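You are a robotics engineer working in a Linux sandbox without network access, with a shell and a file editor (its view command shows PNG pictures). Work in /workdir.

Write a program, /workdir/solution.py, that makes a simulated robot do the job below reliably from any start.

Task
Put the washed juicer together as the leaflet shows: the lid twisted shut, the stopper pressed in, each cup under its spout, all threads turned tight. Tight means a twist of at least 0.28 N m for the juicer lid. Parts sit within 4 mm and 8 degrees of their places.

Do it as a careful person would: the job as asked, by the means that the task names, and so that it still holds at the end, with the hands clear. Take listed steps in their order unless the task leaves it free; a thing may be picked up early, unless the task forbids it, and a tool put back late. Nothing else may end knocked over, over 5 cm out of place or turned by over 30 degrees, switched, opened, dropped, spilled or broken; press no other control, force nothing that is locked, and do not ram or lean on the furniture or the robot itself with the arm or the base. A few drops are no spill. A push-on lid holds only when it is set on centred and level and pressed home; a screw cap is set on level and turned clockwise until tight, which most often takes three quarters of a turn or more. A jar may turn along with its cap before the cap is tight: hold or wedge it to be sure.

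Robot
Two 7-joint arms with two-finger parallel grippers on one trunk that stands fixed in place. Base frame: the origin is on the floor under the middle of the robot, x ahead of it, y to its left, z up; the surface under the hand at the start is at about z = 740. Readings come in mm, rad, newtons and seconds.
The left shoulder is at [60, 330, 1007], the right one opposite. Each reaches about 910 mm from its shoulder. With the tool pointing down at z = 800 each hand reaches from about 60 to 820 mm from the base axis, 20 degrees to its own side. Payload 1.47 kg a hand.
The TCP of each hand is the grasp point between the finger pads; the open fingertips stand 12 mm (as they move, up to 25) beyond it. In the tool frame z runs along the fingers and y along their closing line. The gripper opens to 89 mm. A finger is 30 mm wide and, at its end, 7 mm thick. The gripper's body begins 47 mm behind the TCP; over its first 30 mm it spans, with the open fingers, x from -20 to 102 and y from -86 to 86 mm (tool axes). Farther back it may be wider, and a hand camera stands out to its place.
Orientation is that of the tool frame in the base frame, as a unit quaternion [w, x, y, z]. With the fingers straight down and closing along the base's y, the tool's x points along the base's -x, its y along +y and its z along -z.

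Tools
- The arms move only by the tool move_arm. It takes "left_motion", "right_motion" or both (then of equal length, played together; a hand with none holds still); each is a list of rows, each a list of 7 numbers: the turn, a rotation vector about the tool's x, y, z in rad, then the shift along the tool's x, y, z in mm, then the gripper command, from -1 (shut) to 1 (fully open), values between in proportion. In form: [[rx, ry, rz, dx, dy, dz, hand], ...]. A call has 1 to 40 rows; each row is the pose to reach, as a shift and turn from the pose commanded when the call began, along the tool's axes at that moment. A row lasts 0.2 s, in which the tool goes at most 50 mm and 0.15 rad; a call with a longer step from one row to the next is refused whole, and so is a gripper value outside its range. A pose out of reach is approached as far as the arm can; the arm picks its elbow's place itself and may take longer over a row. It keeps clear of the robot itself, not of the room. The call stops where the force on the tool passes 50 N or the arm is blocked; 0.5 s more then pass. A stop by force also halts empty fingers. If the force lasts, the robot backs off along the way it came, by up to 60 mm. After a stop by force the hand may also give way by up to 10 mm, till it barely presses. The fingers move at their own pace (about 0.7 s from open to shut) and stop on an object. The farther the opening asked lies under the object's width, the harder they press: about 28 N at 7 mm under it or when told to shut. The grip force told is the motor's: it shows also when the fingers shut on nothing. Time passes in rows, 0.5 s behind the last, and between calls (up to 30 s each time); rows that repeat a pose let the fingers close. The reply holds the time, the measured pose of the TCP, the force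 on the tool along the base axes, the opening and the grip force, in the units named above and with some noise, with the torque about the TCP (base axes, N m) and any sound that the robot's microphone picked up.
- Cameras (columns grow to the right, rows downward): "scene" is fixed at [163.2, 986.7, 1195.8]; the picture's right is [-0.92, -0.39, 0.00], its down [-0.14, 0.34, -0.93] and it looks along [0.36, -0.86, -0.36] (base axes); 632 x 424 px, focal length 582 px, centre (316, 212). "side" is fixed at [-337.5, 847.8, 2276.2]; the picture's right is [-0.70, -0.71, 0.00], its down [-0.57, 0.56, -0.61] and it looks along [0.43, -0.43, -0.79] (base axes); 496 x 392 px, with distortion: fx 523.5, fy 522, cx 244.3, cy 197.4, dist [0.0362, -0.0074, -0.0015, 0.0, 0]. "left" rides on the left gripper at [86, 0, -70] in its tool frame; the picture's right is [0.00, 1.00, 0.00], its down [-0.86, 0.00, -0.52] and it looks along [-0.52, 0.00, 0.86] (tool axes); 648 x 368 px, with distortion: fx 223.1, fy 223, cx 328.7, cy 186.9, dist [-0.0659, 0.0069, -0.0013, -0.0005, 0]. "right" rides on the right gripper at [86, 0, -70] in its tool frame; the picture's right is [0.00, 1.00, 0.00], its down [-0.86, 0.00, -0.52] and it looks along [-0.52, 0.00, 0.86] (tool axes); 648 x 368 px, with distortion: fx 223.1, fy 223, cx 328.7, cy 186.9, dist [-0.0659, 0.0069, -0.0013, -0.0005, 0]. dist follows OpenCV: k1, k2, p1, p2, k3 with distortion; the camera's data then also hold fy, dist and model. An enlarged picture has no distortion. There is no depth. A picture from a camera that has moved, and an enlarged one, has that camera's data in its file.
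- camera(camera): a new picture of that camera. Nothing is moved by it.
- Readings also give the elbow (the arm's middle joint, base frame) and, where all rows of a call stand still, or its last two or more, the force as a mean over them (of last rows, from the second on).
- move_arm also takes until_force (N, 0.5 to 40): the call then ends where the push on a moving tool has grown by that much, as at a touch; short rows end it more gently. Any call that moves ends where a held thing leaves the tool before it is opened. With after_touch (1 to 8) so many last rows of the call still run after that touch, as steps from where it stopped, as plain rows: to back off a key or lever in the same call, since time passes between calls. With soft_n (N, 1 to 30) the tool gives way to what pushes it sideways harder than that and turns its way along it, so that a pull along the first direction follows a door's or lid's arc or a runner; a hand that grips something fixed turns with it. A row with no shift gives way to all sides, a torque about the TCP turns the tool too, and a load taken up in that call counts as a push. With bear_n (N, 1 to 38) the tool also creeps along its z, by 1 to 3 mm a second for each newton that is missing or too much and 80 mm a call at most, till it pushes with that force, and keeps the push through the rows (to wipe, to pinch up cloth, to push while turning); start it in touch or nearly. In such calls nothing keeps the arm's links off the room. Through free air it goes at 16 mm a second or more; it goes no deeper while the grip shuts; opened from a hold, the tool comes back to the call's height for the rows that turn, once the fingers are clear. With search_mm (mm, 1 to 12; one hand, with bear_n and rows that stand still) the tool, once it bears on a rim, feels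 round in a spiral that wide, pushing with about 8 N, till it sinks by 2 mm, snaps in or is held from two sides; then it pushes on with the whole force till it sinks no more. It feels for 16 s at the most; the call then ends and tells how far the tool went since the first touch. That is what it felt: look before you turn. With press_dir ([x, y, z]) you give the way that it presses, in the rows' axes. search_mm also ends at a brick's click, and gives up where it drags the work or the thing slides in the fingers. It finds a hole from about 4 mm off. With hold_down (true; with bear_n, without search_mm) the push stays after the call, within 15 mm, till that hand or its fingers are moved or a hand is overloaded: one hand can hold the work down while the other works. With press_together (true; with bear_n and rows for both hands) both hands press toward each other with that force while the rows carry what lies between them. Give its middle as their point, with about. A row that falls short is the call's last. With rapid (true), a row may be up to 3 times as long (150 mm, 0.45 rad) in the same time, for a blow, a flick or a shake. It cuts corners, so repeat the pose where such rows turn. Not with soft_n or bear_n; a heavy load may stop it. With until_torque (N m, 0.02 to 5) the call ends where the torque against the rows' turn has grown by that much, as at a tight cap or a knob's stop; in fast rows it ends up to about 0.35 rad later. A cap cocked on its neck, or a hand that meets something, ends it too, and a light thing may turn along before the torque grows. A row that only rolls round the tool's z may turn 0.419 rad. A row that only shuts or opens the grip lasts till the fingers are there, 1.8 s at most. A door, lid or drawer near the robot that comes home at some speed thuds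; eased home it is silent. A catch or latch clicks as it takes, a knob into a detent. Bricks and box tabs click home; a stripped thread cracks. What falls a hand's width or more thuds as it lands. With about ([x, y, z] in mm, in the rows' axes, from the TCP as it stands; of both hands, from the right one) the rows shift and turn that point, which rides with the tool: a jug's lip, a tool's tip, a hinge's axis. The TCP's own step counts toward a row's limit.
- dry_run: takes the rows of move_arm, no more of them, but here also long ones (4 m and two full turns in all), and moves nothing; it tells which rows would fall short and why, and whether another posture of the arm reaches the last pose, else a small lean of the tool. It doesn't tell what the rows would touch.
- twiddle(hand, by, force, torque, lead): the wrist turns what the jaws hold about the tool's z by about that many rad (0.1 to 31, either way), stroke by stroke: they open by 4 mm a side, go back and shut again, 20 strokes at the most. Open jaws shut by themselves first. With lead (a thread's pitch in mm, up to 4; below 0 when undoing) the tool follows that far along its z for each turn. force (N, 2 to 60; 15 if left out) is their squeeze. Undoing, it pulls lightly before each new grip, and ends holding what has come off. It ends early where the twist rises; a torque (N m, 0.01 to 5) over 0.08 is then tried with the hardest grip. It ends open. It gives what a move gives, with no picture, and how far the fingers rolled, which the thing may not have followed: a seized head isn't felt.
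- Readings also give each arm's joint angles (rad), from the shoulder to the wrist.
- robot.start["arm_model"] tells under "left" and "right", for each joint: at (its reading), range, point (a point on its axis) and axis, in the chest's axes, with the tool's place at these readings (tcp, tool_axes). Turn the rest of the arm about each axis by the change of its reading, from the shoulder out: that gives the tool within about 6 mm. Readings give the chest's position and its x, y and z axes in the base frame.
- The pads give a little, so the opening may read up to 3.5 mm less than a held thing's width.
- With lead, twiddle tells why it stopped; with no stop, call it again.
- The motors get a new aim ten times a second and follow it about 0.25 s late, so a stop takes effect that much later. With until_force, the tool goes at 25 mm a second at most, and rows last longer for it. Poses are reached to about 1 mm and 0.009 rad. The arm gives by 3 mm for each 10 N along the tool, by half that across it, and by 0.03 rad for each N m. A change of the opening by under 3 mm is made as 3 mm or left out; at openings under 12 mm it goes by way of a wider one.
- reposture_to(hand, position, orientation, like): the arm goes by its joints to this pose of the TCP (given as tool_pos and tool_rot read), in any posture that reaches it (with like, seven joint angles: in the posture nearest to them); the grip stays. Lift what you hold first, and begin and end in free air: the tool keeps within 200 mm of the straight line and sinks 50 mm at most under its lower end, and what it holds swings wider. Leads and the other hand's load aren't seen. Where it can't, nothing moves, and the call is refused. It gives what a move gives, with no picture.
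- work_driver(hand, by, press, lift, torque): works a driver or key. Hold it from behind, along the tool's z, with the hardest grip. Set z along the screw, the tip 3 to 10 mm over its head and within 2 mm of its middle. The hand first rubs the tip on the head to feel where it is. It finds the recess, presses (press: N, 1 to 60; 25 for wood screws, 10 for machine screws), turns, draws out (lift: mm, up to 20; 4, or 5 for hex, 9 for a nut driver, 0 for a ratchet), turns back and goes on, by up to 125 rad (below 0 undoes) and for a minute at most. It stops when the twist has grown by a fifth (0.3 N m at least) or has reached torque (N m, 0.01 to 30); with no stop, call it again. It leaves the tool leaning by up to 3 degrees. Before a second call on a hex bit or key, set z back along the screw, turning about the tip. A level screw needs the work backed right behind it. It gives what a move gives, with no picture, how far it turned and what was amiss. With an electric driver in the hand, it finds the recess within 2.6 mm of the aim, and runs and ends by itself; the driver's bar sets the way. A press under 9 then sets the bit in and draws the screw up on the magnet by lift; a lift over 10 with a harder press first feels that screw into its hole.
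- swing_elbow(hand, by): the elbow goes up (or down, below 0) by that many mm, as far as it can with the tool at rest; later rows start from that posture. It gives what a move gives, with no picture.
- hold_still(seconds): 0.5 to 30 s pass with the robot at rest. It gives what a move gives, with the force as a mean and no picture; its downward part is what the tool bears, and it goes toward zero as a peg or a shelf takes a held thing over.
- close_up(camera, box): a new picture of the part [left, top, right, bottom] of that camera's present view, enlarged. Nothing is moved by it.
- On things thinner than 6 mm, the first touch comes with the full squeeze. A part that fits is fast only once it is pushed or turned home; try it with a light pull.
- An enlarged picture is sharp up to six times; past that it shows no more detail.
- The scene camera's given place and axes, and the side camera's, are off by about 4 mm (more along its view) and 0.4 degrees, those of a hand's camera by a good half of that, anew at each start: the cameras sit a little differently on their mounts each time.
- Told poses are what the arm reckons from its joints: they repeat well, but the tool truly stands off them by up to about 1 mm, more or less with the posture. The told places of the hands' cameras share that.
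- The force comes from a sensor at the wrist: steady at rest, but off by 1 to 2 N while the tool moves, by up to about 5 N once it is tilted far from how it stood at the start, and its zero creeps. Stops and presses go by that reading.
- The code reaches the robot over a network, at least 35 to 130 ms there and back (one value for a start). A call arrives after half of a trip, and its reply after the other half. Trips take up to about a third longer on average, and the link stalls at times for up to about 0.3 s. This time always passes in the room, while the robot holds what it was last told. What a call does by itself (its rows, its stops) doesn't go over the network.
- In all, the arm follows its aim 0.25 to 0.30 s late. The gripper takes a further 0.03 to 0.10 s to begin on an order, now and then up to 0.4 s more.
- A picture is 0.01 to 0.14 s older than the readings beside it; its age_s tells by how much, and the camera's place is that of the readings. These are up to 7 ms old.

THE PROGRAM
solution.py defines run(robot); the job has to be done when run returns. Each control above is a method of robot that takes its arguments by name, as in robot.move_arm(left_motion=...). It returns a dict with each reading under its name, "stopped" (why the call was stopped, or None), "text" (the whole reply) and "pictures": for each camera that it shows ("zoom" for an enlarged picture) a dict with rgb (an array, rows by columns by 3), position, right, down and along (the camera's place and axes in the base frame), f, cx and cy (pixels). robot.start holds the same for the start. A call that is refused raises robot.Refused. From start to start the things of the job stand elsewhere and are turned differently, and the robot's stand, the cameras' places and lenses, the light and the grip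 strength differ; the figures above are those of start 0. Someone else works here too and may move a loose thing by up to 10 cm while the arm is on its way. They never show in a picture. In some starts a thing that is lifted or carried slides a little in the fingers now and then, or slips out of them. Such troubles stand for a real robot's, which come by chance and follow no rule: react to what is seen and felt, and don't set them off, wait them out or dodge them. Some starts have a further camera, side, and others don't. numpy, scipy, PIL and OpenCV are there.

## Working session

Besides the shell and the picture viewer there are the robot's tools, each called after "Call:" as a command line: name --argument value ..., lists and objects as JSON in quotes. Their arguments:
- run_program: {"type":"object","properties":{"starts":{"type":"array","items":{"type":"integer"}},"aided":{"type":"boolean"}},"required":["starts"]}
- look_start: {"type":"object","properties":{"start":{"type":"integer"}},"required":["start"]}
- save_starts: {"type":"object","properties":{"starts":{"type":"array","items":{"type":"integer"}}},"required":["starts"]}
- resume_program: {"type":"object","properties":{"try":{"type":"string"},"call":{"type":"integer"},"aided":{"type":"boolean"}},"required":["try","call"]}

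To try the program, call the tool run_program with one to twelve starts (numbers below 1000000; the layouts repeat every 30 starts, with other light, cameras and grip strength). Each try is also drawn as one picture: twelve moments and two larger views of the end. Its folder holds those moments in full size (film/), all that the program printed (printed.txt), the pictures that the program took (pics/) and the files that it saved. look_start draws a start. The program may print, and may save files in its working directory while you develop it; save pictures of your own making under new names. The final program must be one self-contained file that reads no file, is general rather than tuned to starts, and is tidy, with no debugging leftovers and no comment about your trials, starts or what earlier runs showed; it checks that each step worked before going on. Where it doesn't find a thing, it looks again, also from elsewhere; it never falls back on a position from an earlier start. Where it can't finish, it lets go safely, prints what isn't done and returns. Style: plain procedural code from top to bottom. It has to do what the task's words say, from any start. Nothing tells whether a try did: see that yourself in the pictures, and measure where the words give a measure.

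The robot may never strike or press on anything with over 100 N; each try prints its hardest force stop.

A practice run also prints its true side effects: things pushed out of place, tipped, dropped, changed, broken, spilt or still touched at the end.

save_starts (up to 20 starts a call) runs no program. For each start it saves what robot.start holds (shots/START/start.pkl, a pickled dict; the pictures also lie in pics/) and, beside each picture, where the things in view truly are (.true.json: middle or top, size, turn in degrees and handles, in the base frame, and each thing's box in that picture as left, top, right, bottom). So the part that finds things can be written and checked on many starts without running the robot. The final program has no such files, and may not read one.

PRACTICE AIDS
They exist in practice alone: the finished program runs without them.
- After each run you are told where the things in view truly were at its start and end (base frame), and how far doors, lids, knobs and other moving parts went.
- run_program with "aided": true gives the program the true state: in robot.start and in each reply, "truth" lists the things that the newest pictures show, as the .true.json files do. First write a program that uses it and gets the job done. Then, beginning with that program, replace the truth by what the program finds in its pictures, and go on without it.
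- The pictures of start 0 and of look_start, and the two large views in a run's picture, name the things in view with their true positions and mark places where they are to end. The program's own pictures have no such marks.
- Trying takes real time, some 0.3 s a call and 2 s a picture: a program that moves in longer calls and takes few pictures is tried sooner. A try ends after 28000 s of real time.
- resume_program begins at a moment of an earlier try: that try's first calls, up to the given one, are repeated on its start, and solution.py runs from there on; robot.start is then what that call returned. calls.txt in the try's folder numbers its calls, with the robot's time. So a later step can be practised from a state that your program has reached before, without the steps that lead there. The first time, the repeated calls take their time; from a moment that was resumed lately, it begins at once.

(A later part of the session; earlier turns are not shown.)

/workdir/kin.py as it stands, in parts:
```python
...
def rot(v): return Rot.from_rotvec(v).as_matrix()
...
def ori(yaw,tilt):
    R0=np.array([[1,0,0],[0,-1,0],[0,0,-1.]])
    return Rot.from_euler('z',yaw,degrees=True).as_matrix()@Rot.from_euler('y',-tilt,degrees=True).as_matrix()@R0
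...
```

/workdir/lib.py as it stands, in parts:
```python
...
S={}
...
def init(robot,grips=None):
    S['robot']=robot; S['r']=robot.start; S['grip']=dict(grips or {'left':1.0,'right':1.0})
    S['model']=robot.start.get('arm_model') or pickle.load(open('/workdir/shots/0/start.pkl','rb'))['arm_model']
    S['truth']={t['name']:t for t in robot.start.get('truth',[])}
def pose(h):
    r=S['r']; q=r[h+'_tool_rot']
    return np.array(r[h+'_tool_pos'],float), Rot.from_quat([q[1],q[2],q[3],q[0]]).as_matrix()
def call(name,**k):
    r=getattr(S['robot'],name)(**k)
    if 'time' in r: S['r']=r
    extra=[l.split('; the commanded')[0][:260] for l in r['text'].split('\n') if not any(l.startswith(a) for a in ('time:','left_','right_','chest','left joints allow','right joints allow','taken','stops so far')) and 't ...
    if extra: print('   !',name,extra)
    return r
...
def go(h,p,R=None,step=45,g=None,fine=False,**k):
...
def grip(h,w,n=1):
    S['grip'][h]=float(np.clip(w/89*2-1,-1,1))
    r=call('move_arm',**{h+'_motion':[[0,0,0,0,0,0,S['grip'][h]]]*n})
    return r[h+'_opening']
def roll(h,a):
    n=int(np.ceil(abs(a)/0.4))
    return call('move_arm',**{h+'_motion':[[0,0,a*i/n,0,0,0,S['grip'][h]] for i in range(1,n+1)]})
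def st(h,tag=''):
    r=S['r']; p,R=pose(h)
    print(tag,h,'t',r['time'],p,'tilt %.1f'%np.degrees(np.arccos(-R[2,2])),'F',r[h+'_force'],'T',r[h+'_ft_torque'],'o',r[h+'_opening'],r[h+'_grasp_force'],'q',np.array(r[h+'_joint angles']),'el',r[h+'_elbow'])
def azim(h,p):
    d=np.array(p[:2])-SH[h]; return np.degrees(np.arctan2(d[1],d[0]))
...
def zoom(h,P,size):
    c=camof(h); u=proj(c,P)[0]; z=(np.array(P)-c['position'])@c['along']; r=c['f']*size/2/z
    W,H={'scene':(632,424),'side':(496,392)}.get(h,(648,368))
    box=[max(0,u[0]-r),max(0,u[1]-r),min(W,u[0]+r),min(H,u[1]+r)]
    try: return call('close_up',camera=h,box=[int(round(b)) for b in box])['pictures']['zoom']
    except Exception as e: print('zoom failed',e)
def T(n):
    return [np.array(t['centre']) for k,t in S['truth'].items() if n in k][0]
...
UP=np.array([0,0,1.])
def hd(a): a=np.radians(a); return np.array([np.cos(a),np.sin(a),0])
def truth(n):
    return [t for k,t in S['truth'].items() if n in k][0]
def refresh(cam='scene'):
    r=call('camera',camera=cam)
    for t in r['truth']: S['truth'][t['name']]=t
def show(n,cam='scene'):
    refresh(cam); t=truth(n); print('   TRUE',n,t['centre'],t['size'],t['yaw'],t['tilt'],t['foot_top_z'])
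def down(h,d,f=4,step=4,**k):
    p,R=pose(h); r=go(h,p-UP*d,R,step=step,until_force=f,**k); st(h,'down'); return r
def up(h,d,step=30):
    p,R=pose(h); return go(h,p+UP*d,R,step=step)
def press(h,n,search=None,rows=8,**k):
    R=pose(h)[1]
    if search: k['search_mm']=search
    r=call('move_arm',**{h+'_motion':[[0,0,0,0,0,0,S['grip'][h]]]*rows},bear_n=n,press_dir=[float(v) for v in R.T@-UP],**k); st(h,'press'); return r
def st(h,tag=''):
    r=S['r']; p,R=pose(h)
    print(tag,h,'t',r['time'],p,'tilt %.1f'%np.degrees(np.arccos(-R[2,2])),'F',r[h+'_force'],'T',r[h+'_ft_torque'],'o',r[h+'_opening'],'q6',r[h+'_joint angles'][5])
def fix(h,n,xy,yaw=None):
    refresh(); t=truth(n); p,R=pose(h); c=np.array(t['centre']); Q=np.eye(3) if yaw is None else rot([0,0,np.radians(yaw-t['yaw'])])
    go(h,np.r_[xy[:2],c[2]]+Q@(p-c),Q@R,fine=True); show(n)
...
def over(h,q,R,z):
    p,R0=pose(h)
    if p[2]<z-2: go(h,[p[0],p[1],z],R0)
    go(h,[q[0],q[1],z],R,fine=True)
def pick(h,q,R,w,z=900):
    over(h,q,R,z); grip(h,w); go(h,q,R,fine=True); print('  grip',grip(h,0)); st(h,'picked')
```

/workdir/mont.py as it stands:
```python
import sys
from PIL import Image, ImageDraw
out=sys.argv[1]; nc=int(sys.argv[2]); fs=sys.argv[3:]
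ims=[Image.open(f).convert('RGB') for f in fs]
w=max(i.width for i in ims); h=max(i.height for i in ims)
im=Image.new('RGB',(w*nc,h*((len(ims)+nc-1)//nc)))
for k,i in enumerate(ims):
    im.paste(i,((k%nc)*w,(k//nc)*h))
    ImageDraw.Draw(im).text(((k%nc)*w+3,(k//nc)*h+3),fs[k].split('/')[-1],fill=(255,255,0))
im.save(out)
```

```bash
cd /workdir; awk '$2>110 && $2<125' runs/009_start0/calls.txt | tr '\n' ';'; cat >> lib.py <<'E'
def park(h):
    s=1 if h=='left' else -1
    p,R=pose(h)
    if p[2]<1100: go(h,[p[0],p[1],1040])
    go(h,[270,370*s,1130],ori(0,0))
def hold(h,B,my,s):
    q=B+hd(my+90)*56.5*s
    R=ori(my-45*s,0)
    over(h,q,R,1000); grip(h,0); go(h,[q[0],q[1],965]); down(h,20); press(h,14,hold_down=True); show('bowl')
E
cat > solution.py <<'E'
import sys; sys.path.insert(0,'/workdir')
from lib import *
def run(robot):
    init(robot,{'left':-1,'right':40/44.5-1}); refresh(); refresh('side')
    M=T('motor'); my=truth('motor')['yaw']+90; B=T('bowl'); by=truth('bowl')['yaw']+90
    h='left'; up(h,60); park('right')
    c=T('gate'); q=B+hd(by+90)*100; R=ori(0,0)
    pick(h,[c[0],c[1],744+23+25],R,30,z=1000); up(h,60); show('gate')
    over(h,q,ori(by,0),1000); go(h,[q[0],q[1],960]); fix(h,'gate',q,by-90)
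    hold('right',B,my,-1)
    down(h,35,2); show('gate'); press(h,4,search=4); show('gate'); press(h,10); show('gate'); press(h,18); show('gate'); press(h,25); show('gate'); up(h,7); st(h);up(h,1.5); st(h); show('gate'); up(h,1.5); st(h); show('gate'); grip(h,30); up(h,60); show('gate'); show('bowl')
    up('right',60); park('left')
    zoom('scene',T('bowl'),260)
    h='right'; B=T('bowl')
    for n,r,top,H in (('cage',52,809,65),('strainer',46.5,820,76)):
        c=T(n); a=azim(h,M); R=ori(a,0); off=hd(a-90)*r; q=c+off
        pick(h,[q[0],q[1],top-10+25],R,20,z=1000); up(h,150+(H-65)); show(n); call('camera',camera=h)
        over(h,B+off,R,931+H+30+(10 if H>70 else 0)); fix(h,n,B); call('camera',camera=h); down(h,90,2); show(n); grip(h,14); show(n); up(h,50); show(n); zoom('scene',B+UP*30,200)
E
```

```text
100 110.2 s move_arm;101 110.3 s camera;102 110.4 s camera;103 110.5 s camera;104 110.6 s close_up;105 111.5 s move_arm;106 112.4 s move_arm;107 112.6 s camera;108 114.5 s move_arm;109 115.6 s move_arm;110 115.7 s camera;111 118.9 s move_arm;112 120.2 s move_arm;113 120.3 s camera;114 121.2 s move_arm;115 123.6 s move_arm;116 124.5 s move_arm;
```

Call:
resume_program --try "runs/009_start0" --call 109 --aided true

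```text
start 0: the program ran to its end; ended at 232 s after 111 calls; force stops 0; side effects: none; picture: runs/010_start0/film.png
truly, at the start (base frame, mm): juicer motor middle [506.0, 110.0, 825.0], turned -96.0 degrees; black pulp cup middle [330.0, 325.0, 794.0], turned -90.0 degrees; white juice cup middle [336.0, -300.0, 794.0], turned -90.0 degrees; juicing bowl middle [542.0, 417.0, 777.0], turned -90.0 degrees; orange shaft seal middle [456.0, -105.0, 748.0], turned -90.0 degrees; white wiper cage middle [558.0, -132.0, 776.0], turned -90.0 degrees; juicer strainer middle [561.0, -280.0, 782.0], turned -90.0 degrees; brown auger middle [428.0, 347.0, 784.0], turned -90.0 degrees; black hopper middle [355.0, -130.0, 765.0], turned -90.0 degrees; red pusher middle [440.0, -300.0, 790.0], turned -90.0 degrees; orange pulp gate middle [413.0, -227.0, 762.0], turned -90.0 degrees; juicer lid middle [360.0, 480.0, 798.0], turned -90.0 degrees; orange juice stopper middle [446.0, -170.0, 757.0], turned -90.0 degrees; blue tray middle [450.0, 417.0, 746.0], turned -90.0 degrees; green tray middle [458.0, -205.0, 748.0], turned -90.0 degrees
truly, at the end (base frame, mm): juicer motor middle [506.0, 110.0, 825.0], turned -96.0 degrees; black pulp cup middle [330.0, 325.0, 794.0], turned -90.0 degrees; white juice cup middle [336.0, -299.0, 794.0], turned -90.0 degrees; juicing bowl middle [507.0, 110.0, 898.0], turned -97.0 degrees; orange shaft seal middle [507.0, 111.0, 881.0], turned -96.0 degrees; white wiper cage middle [507.0, 111.0, 909.0], turned -90.0 degrees; juicer strainer middle [507.0, 110.0, 915.0], turned -92.0 degrees; brown auger middle [428.0, 347.0, 784.0], turned -90.0 degrees; black hopper middle [355.0, -129.0, 765.0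], turned -90.0 degrees; red pusher middle [440.0, -299.0, 790.0], turned -90.0 degrees; orange pulp gate middle [519.0, 208.0, 907.0], turned -97.0 degrees; juicer lid middle [360.0, 480.0, 798.0], turned -90.0 degrees; orange juice stopper middle [495.0, 13.0, 905.0], turned -88.0 degrees; green tray middle [458.0, -204.0, 748.0], turned -90.0 degrees; blue tray middle [450.0, 417.0, 746.0], turned -90.0 degrees; juicer leaflet middle [785.0, 384.0, 873.0], turned -77.0 degrees
 207.0, 907.0] [12.0, 26.0, 36.0] -97.0 1 [889.0, 925.0]
press left t 165.6 [519.2 207.8 937.4] tilt 0.6 F [-7.3, 2.3, 16.8] T [0.1, 0.32, -0.01] o 11.5 q6 1.019
   TRUE gate [520.0, 207.0, 907.0] [12.0, 26.0, 36.0] -97.0 1 [889.0, 925.0]
press left t 168.0 [519.5 207.7 937.3] tilt 0.6 F [-10.4, 3.3, 25.3] T [0.14, 0.54, -0.03] o 11.5 q6 1.018
   TRUE gate [520.0, 207.0, 907.0] [12.0, 26.0, 36.0] -97.0 1 [889.0, 925.0]
 left t 169.0 [519.4 207.8 937.4] tilt 0.6 F [-4.8, 0.9, 13.1] T [-0.02, 0.25, -0.03] o 11.5 q6 1.018
 left t 169.8 [519.4 207.8 937.4] tilt 0.6 F [-3.0, 0.1, 9.3] T [-0.01, 0.18, -0.02] o 11.5 q6 1.016
   TRUE gate [520.0, 207.0, 907.0] [12.0, 26.0, 36.0] -97.0 1 [889.0, 925.0]
 left t 170.8 [519.5 207.8 937.5] tilt 0.6 F [-2.9, 1.1, 8.2] T [0.03, 0.19, -0.02] o 11.5 q6 1.018
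   TRUE gate [520.0, 207.0, 907.0] [12.0, 26.0, 36.0] -97.0 1 [889.0, 925.0]
   TRUE gate [520.0, 208.0, 907.0] [12.0, 26.0, 36.0] -97.0 0 [889.0, 925.0]
   TRUE bowl [507.0, 110.0, 898.0] [230.0, 115.0, 66.0] -97.0 0 [865.0, 931.0]
  grip 6.5
picked right t 187.5 [ 594.9 -168.2  823.7] tilt 0.5 F [-0.2, 0.0, -0.6] T [0.02, -0.05, 0.02] o 6.5 q6 0.829
   TRUE cage [559.0, -132.0, 927.0] [107.0, 108.0, 65.0] -90.0 0 [894.0, 960.0]
   TRUE cage [506.0, 111.0, 978.0] [107.0, 108.0, 65.0] -90.0 0 [945.0, 1012.0]
   ! move_arm ['stopped in row 20 (right hand): the force on the tool changed by as much as was asked']
down right t 201.4 [542.4  74.8 956.8] tilt 0.1 F [0.1, -0.3, -0.2] T [0.09, -0.08, 0.0] o 6.5 q6 1.293
   TRUE cage [507.0, 111.0, 910.0] [107.0, 108.0, 65.0] -90.0 0 [877.0, 943.0]
   TRUE cage [507.0, 111.0, 909.0] [107.0, 108.0, 65.0] -90.0 0 [877.0, 942.0]
   TRUE cage [507.0, 111.0, 909.0] [107.0, 108.0, 65.0] -90.0 0 [877.0, 942.0]
  grip 5.3
picked right t 213.7 [ 593.9 -311.   834.9] tilt 0.3 F [0.0, -0.4, -0.6] T [0.08, -0.04, 0.01] o 5.3 q6 0.813
   TRUE strainer [563.0, -279.0, 943.0] [96.0, 96.0, 76.0] -92.0 0 [905.0, 981.0]
   TRUE strainer [507.0, 109.0, 995.0] [96.0, 96.0, 76.0] -92.0 0 [956.0, 1033.0]
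   ! move_arm ['stopped in row 22 (right hand): the force on the tool changed by as much as was asked']
down right t 229.1 [539.   76.8 968. ] tilt 0.1 F [-0.1, -0.1, -0.5] T [0.04, -0.07, 0.01] o 4.8 q6 1.312
   TRUE strainer [507.0, 110.0, 915.0] [96.0, 96.0, 76.0] -92.0 0 [877.0, 953.0]
   TRUE strainer [507.0, 110.0, 915.0] [96.0, 96.0, 76.0] -92.0 0 [877.0, 953.0]
   TRUE strainer [507.0, 110.0, 915.0] [96.0, 96.0, 76.0] -92.0 0 [877.0, 953.0]
```

```bash
cd /workdir; d=$(ls -d runs/* | tail -1); echo $d; head -c 3000 $d/printed.txt | cut -c1-300; tail -1 $d/calls.txt; python3 mont.py m.png 3 $(ls $d/pics/*{zoom,right}.png | grep -v 000_ | tail -7)
```

```text
runs/010_start0
  grip 11.5
picked left t 130.8 [ 413.3 -227.4  792.6] tilt 0.3 F [-0.9, 1.0, 3.4] T [0.09, 0.01, -0.01] o 11.5 q6 0.997
   TRUE gate [412.0, -227.0, 821.0] [12.0, 26.0, 36.0] -90.0 1 [803.0, 839.0]
   TRUE gate [521.0, 208.0, 930.0] [12.0, 26.0, 36.0] -98.0 1 [912.0, 948.0]
   ! move_arm ['stopped in row 4 (right hand): the force on the tool changed by as much as was asked']
down right t 150.4 [501.3  53.2 955.3] tilt 0.2 F [-0.1, -0.2, -0.3] T [0.03, -0.03, 0.02] o 0.0 q6 1.189
press right t 152.6 [501.7  53.6 955.1] tilt 0.4 F [-3.7, -3.8, 14.4] T [-0.04, 0.04, 0.02] o 0.0 q6 1.182
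   TRUE bowl [507.0, 110.0, 898.0] [230.0, 115.0, 66.0] -97.0 0 [865.0, 931.0]
   ! move_arm ['stopped in row 5 (left hand): the force on the tool changed by as much as was asked']
down left t 154.3 [519.7 208.1 949.8] tilt 0.3 F [0.1, 0.1, -0.5] T [-0.02, 0.02, -0.01] o 11.5 q6 1.049
   TRUE gate [520.0, 208.0, 920.0] [12.0, 26.0, 36.0] -98.0 0 [901.0, 938.0]
   ! move_arm ['the left tool went since the first touch: [-1.2, -0.5, -12.4]', 'stopped in row 8 (left hand): it sank and bears again, or is held from two sides']
press left t 160.9 [518.7 207.9 937.8] tilt 0.6 F [0.3, 0.0, -0.1] T [0.0, 0.04, -0.01] o 11.5 q6 1.019
   TRUE gate [519.0, 208.0, 907.0] [12.0, 26.0, 36.0] -97.0 1 [889.0, 925.0]
press left t 163.2 [519.2 207.6 937.7] tilt 0.6 F [-3.9, 1.2, 10.1] T [0.07, 0.21, 0.0] o 11.5 q6 1.019
   TRUE gate [520.0, 207.0, 907.0] [12.0, 26.0, 36.0] -97.0 1 [889.0, 925.0]
press left t 165.6 [519.2 207.8 937.4] tilt 0.6 F [-7.3, 2.3, 16.8] T [0.1, 0.32, -0.01] o 11.5 q6 1.019
   TRUE gate [520.0, 207.0, 907.0] [12.0, 26.0, 36.0] -97.0 1 [889.0, 925.0]
press left t 168.0 [519.5 207.7 937.3] tilt 0.6 F [-10.4, 3.3, 25.3] T [0.14, 0.54, -0.03] o 11.5 q6 1.018
   TRUE gate [520.0, 207.0, 907.0] [12.0, 26.0, 36.0] -97.0 1 [889.0, 925.0]
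 left t 169.0 [519.4 207.8 937.4] tilt 0.6 F [-4.8, 0.9, 13.1] T [-0.02, 0.25, -0.03] o 11.5 q6 1.018
 left t 169.8 [519.4 207.8 937.4] tilt 0.6 F [-3.0, 0.1, 9.3] T [-0.01, 0.18, -0.02] o 11.5 q6 1.016
   TRUE gate [520.0, 207.0, 907.0] [12.0, 26.0, 36.0] -97.0 1 [889.0, 925.0]
 left t 170.8 [519.5 207.8 937.5] tilt 0.6 F [-2.9, 1.1, 8.2] T [0.03, 0.19, -0.02] o 11.5 q6 1.018
   TRUE gate [520.0, 207.0, 907.0] [12.0, 26.0, 36.0] -97.0 1 [889.0, 925.0]
   TRUE gate [520.0, 208.0, 907.0] [12.0, 26.0, 36.0] -97.0 0 [889.0, 925.0]
   TRUE bowl [507.0, 110.0, 898.0] [230.0, 115.0, 66.0] -97.0 0 [865.0, 931.0]
  grip 6.5
picked right t 187.5 [ 594.9 -168.2  823.7] tilt 0.5 F [-0.2, 0.0, -0.6] T [0.02, -0.05, 0.02] o 6.5 q6 0.829
   TRUE cage [559.0, -132.0, 927.0] [107.0, 108.0, 65.0] -90.0 0 [894.0, 960.0]
   TRUE cage [506.0, 111.0, 978.0] [107.0, 108.0, 65.0] -90.0 0 [945.0, 1012.0]
   ! move_arm ['stopped in row 20 (right hand): the force on the tool changed by as much as was asked']
down right t 201.4 [542.4  74.8 956.8] tilt 0.1 F [0.1, -0.3, -0.2] T [0.09, -0.08, 0.0] o 6.5 q6 1.293
   TRUE cage [507.0, 111.0, 910.0] [107.0, 108.0, 6
220 231.7 s close_up
```

```bash
cd /workdir; cat > solution.py <<'E'
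import sys; sys.path.insert(0,'/workdir')
from lib import *
def turn(h,c,a,n,**k):
    p,R=pose(h); rows=[]
    for i in range(1,n+1):
        Q=rot([0,0,a*i/n]); rows.append([float(v) for v in (*(R.T@np.array([0,0,a*i/n])),*(R.T@(Q@(p-c)+c-p)),S['grip'][h])])
    r=call('move_arm',**{h+'_motion':rows},**k); st(h,'turn'); return r
def run(robot):
    init(robot,{'left':30/44.5-1,'right':14/44.5-1}); refresh(); refresh('side')
    M=T('motor'); my=truth('motor')['yaw']+90; B=T('bowl'); by=truth('bowl')['yaw']+90
    park('right')
    h='left'; c=T('auger'); R=ori(azim(h,M),0)
    pick(h,[c[0],c[1],744+68+25],R,40,z=1000); up(h,215); show('auger'); call('camera',camera=h); zoom('scene',T('auger'),130)
    over(h,M,R,1052); fix(h,'auger',M); call('camera',camera=h); down(h,90,3); show('auger'); press(h,5,search=3); show('auger')
    turn(h,pose(h)[0],-1.2,24,bear_n=5); show('auger'); press(h,20); show('auger'); up(h,6); st(h); grip(h,35); up(h,50); show('auger')
    c=T('lid'); R=ori(azim(h,M)+60,0)
    pick(h,[c[0],c[1],744+85],R,65,z=1050); up(h,235); show('lid'); call('camera',camera=h); zoom('scene',T('lid'),180)
    over(h,M,R,1062); fix(h,'lid',B); call('camera',camera=h); down(h,90,3); show('lid'); zoom('scene',B+UP*40,200)
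    for i in range(6):
        r=turn(h,pose(h)[0],-0.5,10,bear_n=5,until_torque=0.35); show('lid'); show('bowl')
        if r['stopped']: break
    zoom('scene',B+UP*40,200)
E
```

```text
(no output)
```

Call:
resume_program --try "runs/010_start0" --call 220 --aided true

```text
start 0: the program ran to its end; ended at 325 s after 81 calls; force stops 0; side effects: juicer lid is still touched; picture: runs/011_start0/film.png
truly, at the start (base frame, mm): juicer motor middle [506.0, 110.0, 825.0], turned -96.0 degrees; black pulp cup middle [330.0, 325.0, 794.0], turned -90.0 degrees; white juice cup middle [336.0, -300.0, 794.0], turned -90.0 degrees; juicing bowl middle [542.0, 417.0, 777.0], turned -90.0 degrees; orange shaft seal middle [456.0, -105.0, 748.0], turned -90.0 degrees; white wiper cage middle [558.0, -132.0, 776.0], turned -90.0 degrees; juicer strainer middle [561.0, -280.0, 782.0], turned -90.0 degrees; brown auger middle [428.0, 347.0, 784.0], turned -90.0 degrees; black hopper middle [355.0, -130.0, 765.0], turned -90.0 degrees; red pusher middle [440.0, -300.0, 790.0], turned -90.0 degrees; orange pulp gate middle [413.0, -227.0, 762.0], turned -90.0 degrees; juicer lid middle [360.0, 480.0, 798.0], turned -90.0 degrees; orange juice stopper middle [446.0, -170.0, 757.0], turned -90.0 degrees; blue tray middle [450.0, 417.0, 746.0], turned -90.0 degrees; green tray middle [458.0, -205.0, 748.0], turned -90.0 degrees
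truly, at the end (base frame, mm): juicer motor middle [506.0, 110.0, 825.0], turned -96.0 degrees; black pulp cup middle [330.0, 325.0, 794.0], turned -90.0 degrees; white juice cup middle [336.0, -299.0, 794.0], turned -90.0 degrees; juicing bowl middle [507.0, 109.0, 898.0], turned -98.0 degrees; white wiper cage middle [507.0, 110.0, 909.0], turned -91.0 degrees; juicer strainer middle [507.0, 109.0, 915.0], turned -93.0 degrees; brown auger middle [506.0, 110.0, 927.0], turned -104.0 degrees; black hopper middle [355.0, -129.0, 765.0], turned -90.0 degrees; red pusher middle [440.0, -299.0, 790.0], turned -90.0 degrees; orange pulp gate middle [521.0, 207.0, 907.0], turned -98.0 degrees; juicer lid middle [507.0, 109.0, 975.0], turned 102.0 degrees; orange juice stopper middle [493.0, 12.0, 905.0], turned -89.0 degrees; tea towel middle [50.0, -575.0, 999.0], its own corners [[266.0, -569.0, 847.0], [-153.0, -563.0, 833.0], [-162.0, -582.0, 852.0], [245.0, -591.0, 835.0]], 6% lying open; blue tray middle [450.0, 417.0, 746.0], turned -90.0 degrees; green tray middle [458.0, -204.0, 748.0], turned -90.0 degrees; juicer leaflet middle [785.0, 384.0, 873.0], turned -77.0 degrees
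506.9 112.5 978.1] tilt 1.1 F [-4.1, 5.1, 19.0] T [0.23, 0.17, 0.22] o 19.7 q6 1.141
   TRUE auger [506.0, 110.0, 927.0] [50.0, 50.0, 81.0] -107.0 0 [886.0, 968.0]
 left t 275.6 [506.8 112.5 978.1] tilt 1.1 F [-0.4, 3.3, 9.4] T [0.14, -0.02, 0.21] o 19.7 q6 1.141
   TRUE auger [506.0, 110.0, 927.0] [50.0, 50.0, 81.0] -105.0 0 [887.0, 968.0]
  grip 43.9
picked left t 291.6 [359.9 480.2 829.3] tilt 0.2 F [0.4, -0.5, 0.4] T [0.07, 0.01, -0.01] o 43.9 q6 0.639
   TRUE lid [361.0, 479.0, 1033.0] [123.0, 123.0, 108.0] -90.0 0 [978.0, 1087.0]
   TRUE lid [507.0, 110.0, 1031.0] [123.0, 123.0, 108.0] -90.0 0 [977.0, 1085.0]
   ! move_arm ['stopped in row 15 (left hand): the force on the tool changed by as much as was asked']
down left t 306.6 [ 506.8  110.1 1011.3] tilt 0.2 F [0.0, -0.2, 0.6] T [0.05, 0.05, 0.01] o 43.9 q6 1.237
   TRUE lid [507.0, 110.0, 980.0] [123.0, 123.0, 108.0] -90.0 0 [926.0, 1034.0]
turn left t 309.5 [ 506.7  110.5 1010.4] tilt 0.3 F [-0.9, 0.6, 3.3] T [0.07, 0.09, 0.04] o 43.9 q6 1.234
   TRUE lid [507.0, 110.0, 979.0] [123.0, 123.0, 108.0] -119.0 0 [925.0, 1033.0]
   TRUE bowl [507.0, 110.0, 898.0] [230.0, 115.0, 66.0] -97.0 0 [865.0, 931.0]
turn left t 312.4 [ 507.1  110.7 1009.8] tilt 0.1 F [-0.9, 0.7, 3.5] T [0.06, 0.03, 0.03] o 43.9 q6 1.236
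   TRUE lid [507.0, 110.0, 978.0] [123.0, 123.0, 108.0] -147.0 0 [924.0, 1032.0]
   TRUE bowl [507.0, 110.0, 898.0] [230.0, 115.0, 66.0] -97.0 0 [865.0, 931.0]
turn left t 315.3 [ 507.   111.  1008.7] tilt 0.1 F [-0.8, 0.3, 3.6] T [0.06, 0.1, 0.05] o 43.9 q6 1.236
   TRUE lid [507.0, 110.0, 978.0] [123.0, 123.0, 108.0] -176.0 0 [924.0, 1032.0]
   TRUE bowl [507.0, 110.0, 898.0] [230.0, 115.0, 66.0] -97.0 0 [865.0, 931.0]
turn left t 318.2 [ 507.3  111.1 1008.1] tilt 0.1 F [-0.5, 0.5, 3.3] T [0.07, 0.12, 0.04] o 43.9 q6 1.234
   TRUE lid [507.0, 110.0, 977.0] [123.0, 123.0, 108.0] 156.0 0 [923.0, 1031.0]
   TRUE bowl [507.0, 110.0, 898.0] [230.0, 115.0, 66.0] -97.0 0 [865.0, 931.0]
turn left t 321.1 [ 507.4  110.9 1007.4] tilt 0.1 F [-0.9, 0.4, 3.4] T [0.03, 0.09, 0.05] o 43.9 q6 1.232
   TRUE lid [507.0, 110.0, 976.0] [123.0, 123.0, 108.0] 127.0 0 [922.0, 1030.0]
   TRUE bowl [507.0, 110.0, 898.0] [230.0, 115.0, 66.0] -97.0 0 [865.0, 931.0]
turn left t 324.7 [ 507.9  110.5 1006.6] tilt 0.3 F [1.1, 0.0, 3.4] T [0.1, 0.1, 0.36] o 43.7 q6 1.23
   TRUE lid [507.0, 109.0, 975.0] [123.0, 123.0, 108.0] 102.0 0 [921.0, 1029.0]
   TRUE bowl [507.0, 109.0, 898.0] [230.0, 115.0, 66.0] -98.0 0 [865.0, 931.0]
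```

```bash
cd /workdir; d=$(ls -d runs/* | tail -1); echo $d; head -c 2200 $d/printed.txt | cut -c1-300; tail -1 $d/calls.txt; python3 mont.py m.png 3 $(ls $d/pics/*{zoom,left}.png | grep -v 000_ | sort | tail -8)
```

```text
runs/011_start0
  grip 19.9
picked left t 245.2 [428.1 346.4 836.6] tilt 0.6 F [0.6, 0.4, 0.5] T [-0.01, 0.03, 0.0] o 19.9 q6 0.658
   TRUE auger [429.0, 347.0, 1000.0] [50.0, 50.0, 81.0] -90.0 1 [959.0, 1041.0]
   TRUE auger [505.0, 109.0, 1000.0] [50.0, 50.0, 81.0] -90.0 1 [959.0, 1041.0]
   ! move_arm ['stopped in row 18 (left hand): the force on the tool changed by as much as was asked']
down left t 259.6 [506.9 108.9 988.6] tilt 0.4 F [-0.7, 0.7, -0.9] T [0.08, 0.12, -0.02] o 19.9 q6 1.187
   TRUE auger [506.0, 109.0, 937.0] [50.0, 50.0, 81.0] -90.0 1 [896.0, 978.0]
   ! move_arm ['the left tool went since the first touch: [-1.3, 1.6, -3.1]', 'stopped in row 8 (left hand): it sank and bears again, or is held from two sides']
press left t 266.7 [505.6 110.8 979.2] tilt 1.2 F [2.1, 0.0, 1.3] T [0.08, 0.07, -0.02] o 19.9 q6 1.124
   TRUE auger [506.0, 110.0, 927.0] [50.0, 50.0, 81.0] -92.0 1 [886.0, 968.0]
turn left t 272.3 [506.7 112.5 978.3] tilt 1.1 F [2.0, 2.0, 4.6] T [0.16, -0.1, 0.27] o 19.7 q6 1.143
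   TRUE auger [506.0, 110.0, 927.0] [50.0, 50.0, 81.0] -108.0 0 [886.0, 968.0]
press left t 274.6 [506.9 112.5 978.1] tilt 1.1 F [-4.1, 5.1, 19.0] T [0.23, 0.17, 0.22] o 19.7 q6 1.141
   TRUE auger [506.0, 110.0, 927.0] [50.0, 50.0, 81.0] -107.0 0 [886.0, 968.0]
 left t 275.6 [506.8 112.5 978.1] tilt 1.1 F [-0.4, 3.3, 9.4] T [0.14, -0.02, 0.21] o 19.7 q6 1.141
   TRUE auger [506.0, 110.0, 927.0] [50.0, 50.0, 81.0] -105.0 0 [887.0, 968.0]
  grip 43.9
picked left t 291.6 [359.9 480.2 829.3] tilt 0.2 F [0.4, -0.5, 0.4] T [0.07, 0.01, -0.01] o 43.9 q6 0.639
   TRUE lid [361.0, 479.0, 1033.0] [123.0, 123.0, 108.0] -90.0 0 [978.0, 1087.0]
   TRUE lid [507.0, 110.0, 1031.0] [123.0, 123.0, 108.0] -90.0 0 [977.0, 1085.0]
   ! move_arm ['stopped in row 15 (left hand): the force on the tool changed by as much as was asked']
down left t 306.6 [ 506.8  110.1 1011.3] tilt 0.2 F [0.0, -0.2, 0.6] T [0.05, 0.05, 0.01] o 43.9 q6 1.237
   TRUE lid [507.0, 110.0, 980.0] [123.0, 123.0, 108.0] -90.0 0 [926.0, 1034.0]
turn left t 309.5 [ 506.7  110.5 1010.4] tilt 0.3 F [-0.9, 0.6, 3.3] T [0.07, 0.09, 0.04] o 43.9 q6 1.234
   TRUE lid [507.0, 110.0, 979.0] [123.0, 123.0, 108.0] -119.0 0 [925.0, 10
301 325.1 s close_up
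```

View /workdir/m.png

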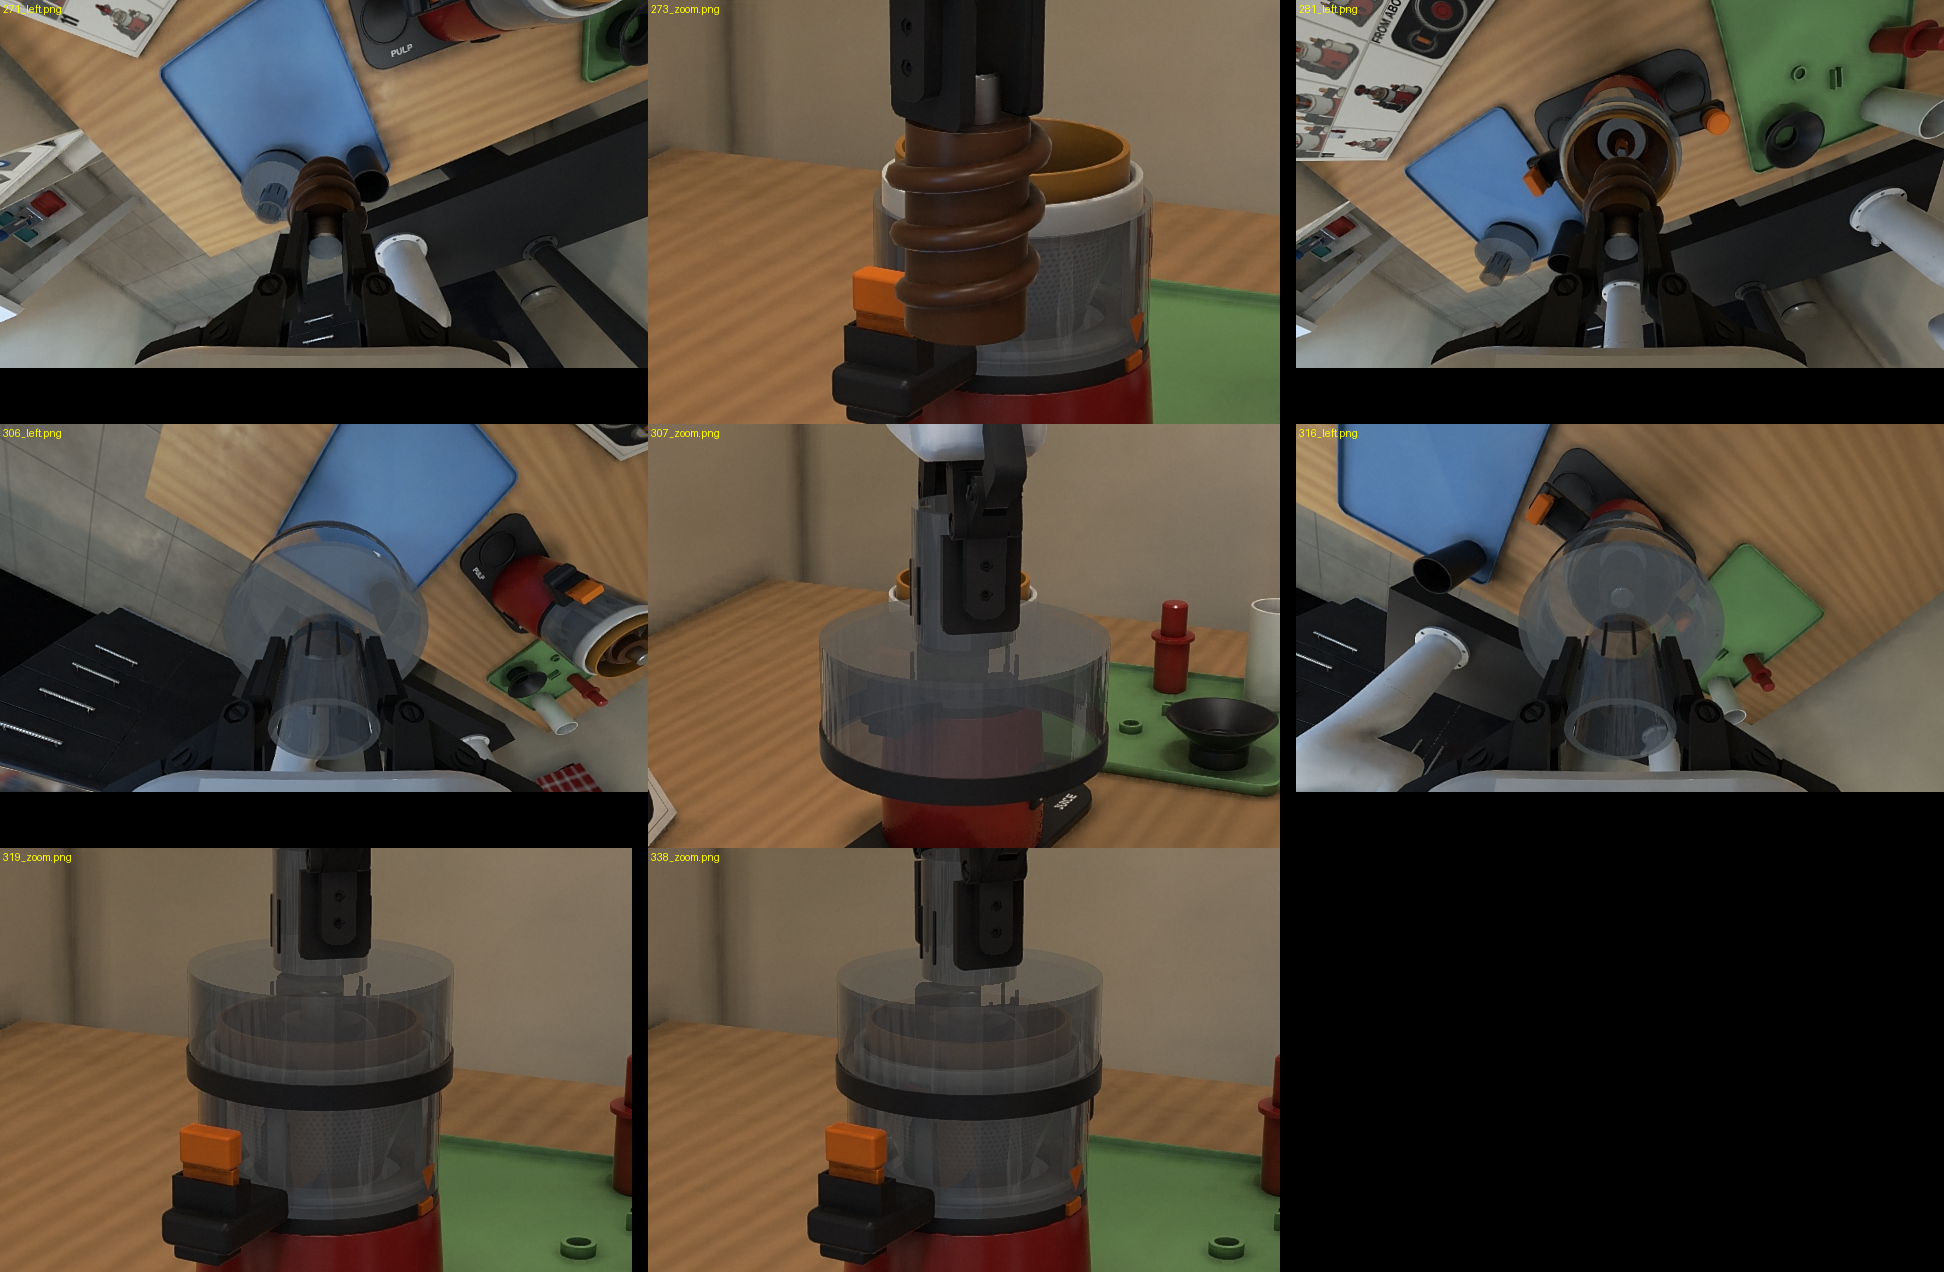

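```bash
cd /workdir; cat >> lib.py <<'E'
def turn(h,c,a,n,**k):
    p,R=pose(h); rows=[]
    for i in range(1,n+1):
        Q=rot([0,0,a*i/n]); rows.append([float(v) for v in (*(R.T@np.array([0,0,a*i/n])),*(R.T@(Q@(p-c)+c-p)),S['grip'][h])])
    r=call('move_arm',**{h+'_motion':rows},**k); st(h,'turn'); return r
E
cat > solution.py <<'E'
import sys; sys.path.insert(0,'/workdir')
from lib import *
def run(robot):
    init(robot,{'left':-1,'right':14/44.5-1}); refresh(); refresh('side')
    M=T('motor'); my=truth('motor')['yaw']+90; B=T('bowl'); by=truth('bowl')['yaw']+90
    h='left'
    for i in range(3):
        turn(h,pose(h)[0],-0.02,2); show('lid')
    show('motor')
    grip(h,65); up(h,60); show('lid'); roll(h,-2.0); park(h); zoom('scene',B+UP*60,200); zoom('side',B+UP*60,200)
    # hopper: pinch the funnel wall from the near side
    c=T('hopper'); a=azim(h,c); tilt=42
    R=ori(a,tilt)@rot([0,0,np.pi/2])
    wall=np.r_[c[:2],744+41]-hd(a)*47.5
    q=wall+R[:,2]*(16-25)
    go(h,q-R[:,2]*60+UP*120,R); grip(h,16); go(h,q-R[:,2]*40,R,fine=True); call('camera',camera=h); go(h,q,R,fine=True); print(grip(h,0)); st(h); show('hopper'); up(h,300); show('hopper')
    call('camera',camera=h); zoom('scene',T('hopper'),180)
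    p,R=pose(h); c=T('hopper'); Q=rot([0,0,np.radians(azim(h,M)-a)])
    go(h,np.r_[B[:2],c[2]]+Q@(p-c),Q@R,fine=True); fix(h,'hopper',B); call('camera',camera=h); down(h,45,2); show('hopper'); zoom('scene',B+UP*140,150)
    press(h,5); show('hopper'); press(h,10); show('hopper'); zoom('scene',B+UP*140,150)
    grip(h,16); p,R=pose(h); go(h,p-R[:,2]*50); show('hopper'); park(h); zoom('scene',B+UP*140,150)
    h='right'; c=T('pusher'); R=ori(azim(h,M),20)
    pick(h,np.r_[c[:2],744+74]-R[:,2]*10,R,45,z=950); up(h,335); show('pusher'); call('camera',camera=h)
    fix(h,'pusher',B); call('camera',camera=h); down(h,100,3); show('pusher'); press(h,5); show('pusher'); show('hopper'); press(h,25); show('pusher'); show('hopper'); zoom('scene',B+UP*140,150)
    up(h,7); grip(h,45); p,R=pose(h); go(h,p-R[:,2]*50); park(h); show('pusher')
E
```

```text
(no output)
```

Call:
resume_program --try "runs/011_start0" --call 301 --aided true

```text
start 0: the program ran to its end; ended at 408 s after 86 calls; force stops 0; side effects: none; picture: runs/012_start0/film.png
truly, at the start (base frame, mm): juicer motor middle [506.0, 110.0, 825.0], turned -96.0 degrees; black pulp cup middle [330.0, 325.0, 794.0], turned -90.0 degrees; white juice cup middle [336.0, -300.0, 794.0], turned -90.0 degrees; juicing bowl middle [542.0, 417.0, 777.0], turned -90.0 degrees; orange shaft seal middle [456.0, -105.0, 748.0], turned -90.0 degrees; white wiper cage middle [558.0, -132.0, 776.0], turned -90.0 degrees; juicer strainer middle [561.0, -280.0, 782.0], turned -90.0 degrees; brown auger middle [428.0, 347.0, 784.0], turned -90.0 degrees; black hopper middle [355.0, -130.0, 765.0], turned -90.0 degrees; red pusher middle [440.0, -300.0, 790.0], turned -90.0 degrees; orange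 pulp gate middle [413.0, -227.0, 762.0], turned -90.0 degrees; juicer lid middle [360.0, 480.0, 798.0], turned -90.0 degrees; orange juice stopper middle [446.0, -170.0, 757.0], turned -90.0 degrees; blue tray middle [450.0, 417.0, 746.0], turned -90.0 degrees; green tray middle [458.0, -205.0, 748.0], turned -90.0 degrees
truly, at the end (base frame, mm): juicer motor middle [492.0, 115.0, 825.0], turned -90.0 degrees; black pulp cup middle [330.0, 325.0, 794.0], turned -90.0 degrees; white juice cup middle [336.0, -299.0, 794.0], turned -90.0 degrees; juicing bowl middle [491.0, 110.0, 905.0], turned -93.0 degrees; white wiper cage middle [490.0, 108.0, 916.0], turned -89.0 degrees; juicer strainer middle [489.0, 106.0, 922.0], turned -90.0 degrees; brown auger middle [492.0, 113.0, 935.0], turned -90.0 degrees; black hopper middle [490.0, 92.0, 1043.0], turned -48.0 degrees; red pusher middle [491.0, 93.0, 1036.0], turned -42.0 degrees; orange pulp gate middle [497.0, 207.0, 926.0], turned -93.0 degrees; juicer lid middle [492.0, 101.0, 982.0], turned 104.0 degrees; orange juice stopper middle [485.0, 12.0, 900.0], turned -84.0 degrees; green tray middle [458.0, -204.0, 748.0], turned -90.0 degrees; blue tray middle [450.0, 417.0, 746.0], turned -90.0 degrees
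5.0] [123.0, 123.0, 108.0] 99.0 0 [921.0, 1029.0]
   TRUE motor [506.0, 110.0, 825.0] [290.0, 132.0, 170.0] -96.0 0 [740.0, 910.0]
   TRUE lid [507.0, 109.0, 975.0] [123.0, 123.0, 108.0] 99.0 0 [921.0, 1029.0]
4.3
 left t 350.5 [327.6 -85.7 794.6] tilt 42.9 F [1.9, -0.8, 4.3] T [-0.11, -0.04, -0.07] o 4.3 q6 -0.653
   TRUE hopper [355.0, -129.0, 766.0] [98.0, 98.0, 42.0] -90.0 2 [742.0, 790.0]
   TRUE hopper [355.0, -130.0, 1061.0] [98.0, 98.0, 42.0] -90.0 5 [1035.0, 1088.0]
   TRUE hopper [507.0, 109.0, 1060.0] [98.0, 98.0, 42.0] -59.0 5 [1033.0, 1088.0]
   ! move_arm ['stopped in row 5 (left hand): the force on the tool changed by as much as was asked']
down left t 360.1 [ 462.9  131.3 1081.2] tilt 41.7 F [1.2, 0.0, 1.4] T [0.07, 0.25, -0.07] o 4.1 q6 0.445
   TRUE hopper [508.0, 109.0, 1050.0] [98.0, 98.0, 42.0] -59.0 5 [1023.0, 1077.0]
press left t 362.6 [ 463.2  131.3 1074.6] tilt 41.6 F [0.7, -0.2, 1.4] T [0.11, 0.21, -0.03] o 4.1 q6 0.424
   TRUE hopper [508.0, 109.0, 1043.0] [98.0, 98.0, 42.0] -59.0 5 [1016.0, 1071.0]
press left t 365.0 [ 462.5  131.6 1065.3] tilt 42.5 F [-1.3, 1.2, 7.7] T [0.0, 0.04, -0.05] o 4.1 q6 0.37
   TRUE hopper [508.0, 109.0, 1035.0] [98.0, 98.0, 42.0] -59.0 3 [1010.0, 1061.0]
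   TRUE hopper [507.0, 109.0, 1034.0] [98.0, 98.0, 42.0] -58.0 0 [1013.0, 1055.0]
  grip 40.3
picked right t 381.5 [ 438.2 -301.6  828.8] tilt 20.0 F [-0.9, -0.8, 2.5] T [0.05, -0.07, 0.0] o 40.3 q6 0.291
   TRUE pusher [439.0, -299.0, 1124.0] [44.0, 44.0, 92.0] -90.0 1 [1078.0, 1170.0]
   TRUE pusher [507.0, 109.0, 1124.0] [44.0, 44.0, 92.0] -90.0 1 [1078.0, 1170.0]
down right t 395.2 [ 504.7  106.5 1064. ] tilt 20.4 F [0.4, 0.5, 0.8] T [0.06, -0.08, -0.01] o 40.1 q6 0.963
   TRUE pusher [508.0, 109.0, 1025.0] [44.0, 44.0, 92.0] -90.0 1 [979.0, 1071.0]
press right t 397.5 [ 504.3  106.5 1065.9] tilt 20.5 F [-0.8, 1.0, 5.1] T [-0.02, -0.05, -0.03] o 25.9 q6 0.962
   TRUE pusher [508.0, 110.0, 1024.0] [44.0, 44.0, 92.0] -89.0 0 [978.0, 1070.0]
   TRUE hopper [507.0, 109.0, 1034.0] [98.0, 98.0, 42.0] -59.0 0 [1013.0, 1055.0]
press right t 400.0 [ 504.2  106.3 1065.8] tilt 21.2 F [-5.3, -2.9, 24.8] T [-0.19, 0.13, -0.05] o 25.9 q6 0.941
   TRUE pusher [508.0, 110.0, 1024.0] [44.0, 44.0, 92.0] -89.0 0 [978.0, 1070.0]
   TRUE hopper [508.0, 109.0, 1034.0] [98.0, 98.0, 42.0] -59.0 0 [1013.0, 1055.0]
   ! move_arm ['stopped in row 5 (right hand): the held thing left the tool']
   TRUE pusher [487.0, 92.0, 1038.0] [44.0, 44.0, 92.0] -41.0 11 [988.0, 1089.0]
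```

```bash
cd /workdir; d=$(ls -d runs/* | tail -1); echo $d; head -c 2200 $d/printed.txt | cut -c1-300; tail -1 $d/calls.txt; python3 mont.py m.png 3 $(ls $d/pics/*{zoom,left,right}.png | grep -v 000_ | sort | tail -12)
```

```text
runs/012_start0
turn left t 326.4 [ 507.9  110.5 1006.3] tilt 0.3 F [1.5, 0.4, 3.3] T [0.04, 0.15, 0.38] o 43.7 q6 1.23
   TRUE lid [507.0, 109.0, 975.0] [123.0, 123.0, 108.0] 101.0 0 [921.0, 1029.0]
turn left t 327.6 [ 507.9  110.4 1006.3] tilt 0.3 F [1.5, 0.3, 3.2] T [0.04, 0.15, 0.4] o 43.7 q6 1.23
   TRUE lid [507.0, 109.0, 975.0] [123.0, 123.0, 108.0] 100.0 0 [921.0, 1029.0]
turn left t 328.8 [ 507.9  110.4 1006.3] tilt 0.1 F [1.3, 0.2, 3.2] T [0.08, 0.13, 0.42] o 43.7 q6 1.23
   TRUE lid [507.0, 109.0, 975.0] [123.0, 123.0, 108.0] 99.0 0 [921.0, 1029.0]
   TRUE motor [506.0, 110.0, 825.0] [290.0, 132.0, 170.0] -96.0 0 [740.0, 910.0]
   TRUE lid [507.0, 109.0, 975.0] [123.0, 123.0, 108.0] 99.0 0 [921.0, 1029.0]
4.3
 left t 350.5 [327.6 -85.7 794.6] tilt 42.9 F [1.9, -0.8, 4.3] T [-0.11, -0.04, -0.07] o 4.3 q6 -0.653
   TRUE hopper [355.0, -129.0, 766.0] [98.0, 98.0, 42.0] -90.0 2 [742.0, 790.0]
   TRUE hopper [355.0, -130.0, 1061.0] [98.0, 98.0, 42.0] -90.0 5 [1035.0, 1088.0]
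   TRUE hopper [507.0, 109.0, 1060.0] [98.0, 98.0, 42.0] -59.0 5 [1033.0, 1088.0]
   ! move_arm ['stopped in row 5 (left hand): the force on the tool changed by as much as was asked']
down left t 360.1 [ 462.9  131.3 1081.2] tilt 41.7 F [1.2, 0.0, 1.4] T [0.07, 0.25, -0.07] o 4.1 q6 0.445
   TRUE hopper [508.0, 109.0, 1050.0] [98.0, 98.0, 42.0] -59.0 5 [1023.0, 1077.0]
press left t 362.6 [ 463.2  131.3 1074.6] tilt 41.6 F [0.7, -0.2, 1.4] T [0.11, 0.21, -0.03] o 4.1 q6 0.424
   TRUE hopper [508.0, 109.0, 1043.0] [98.0, 98.0, 42.0] -59.0 5 [1016.0, 1071.0]
press left t 365.0 [ 462.5  131.6 1065.3] tilt 42.5 F [-1.3, 1.2, 7.7] T [0.0, 0.04, -0.05] o 4.1 q6 0.37
   TRUE hopper [508.0, 109.0, 1035.0] [98.0, 98.0, 42.0] -59.0 3 [1010.0, 1061.0]
   TRUE hopper [507.0, 109.0, 1034.0] [98.0, 98.0, 42.0] -58.0 0 [1013.0, 1055.0]
  grip 40.3
picked right t 381.5 [ 438.2 -301.6  828.8] tilt 20.0 F [-0.9, -0.8, 2.5] T [0.05, -0.07, 0.0] o 40.3 q6 0.291
   TRUE pusher [439.0, -299.0, 1124.0] [44.0, 44.0, 92.0] -90.0 1 [1078.0, 1170.0]
   TRUE pusher [507.0, 109.0, 1124.0] [44.0, 44.0, 92.0] -90.0 1 [1078.0, 1170.0]
down right t 395.2 [ 504.7  106.5 1064. ] tilt 20.4 F [0.4, 0.5, 0.8] T [0.06, -0.08, -0.01] o 40.1 
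387 408.2 s camera
```

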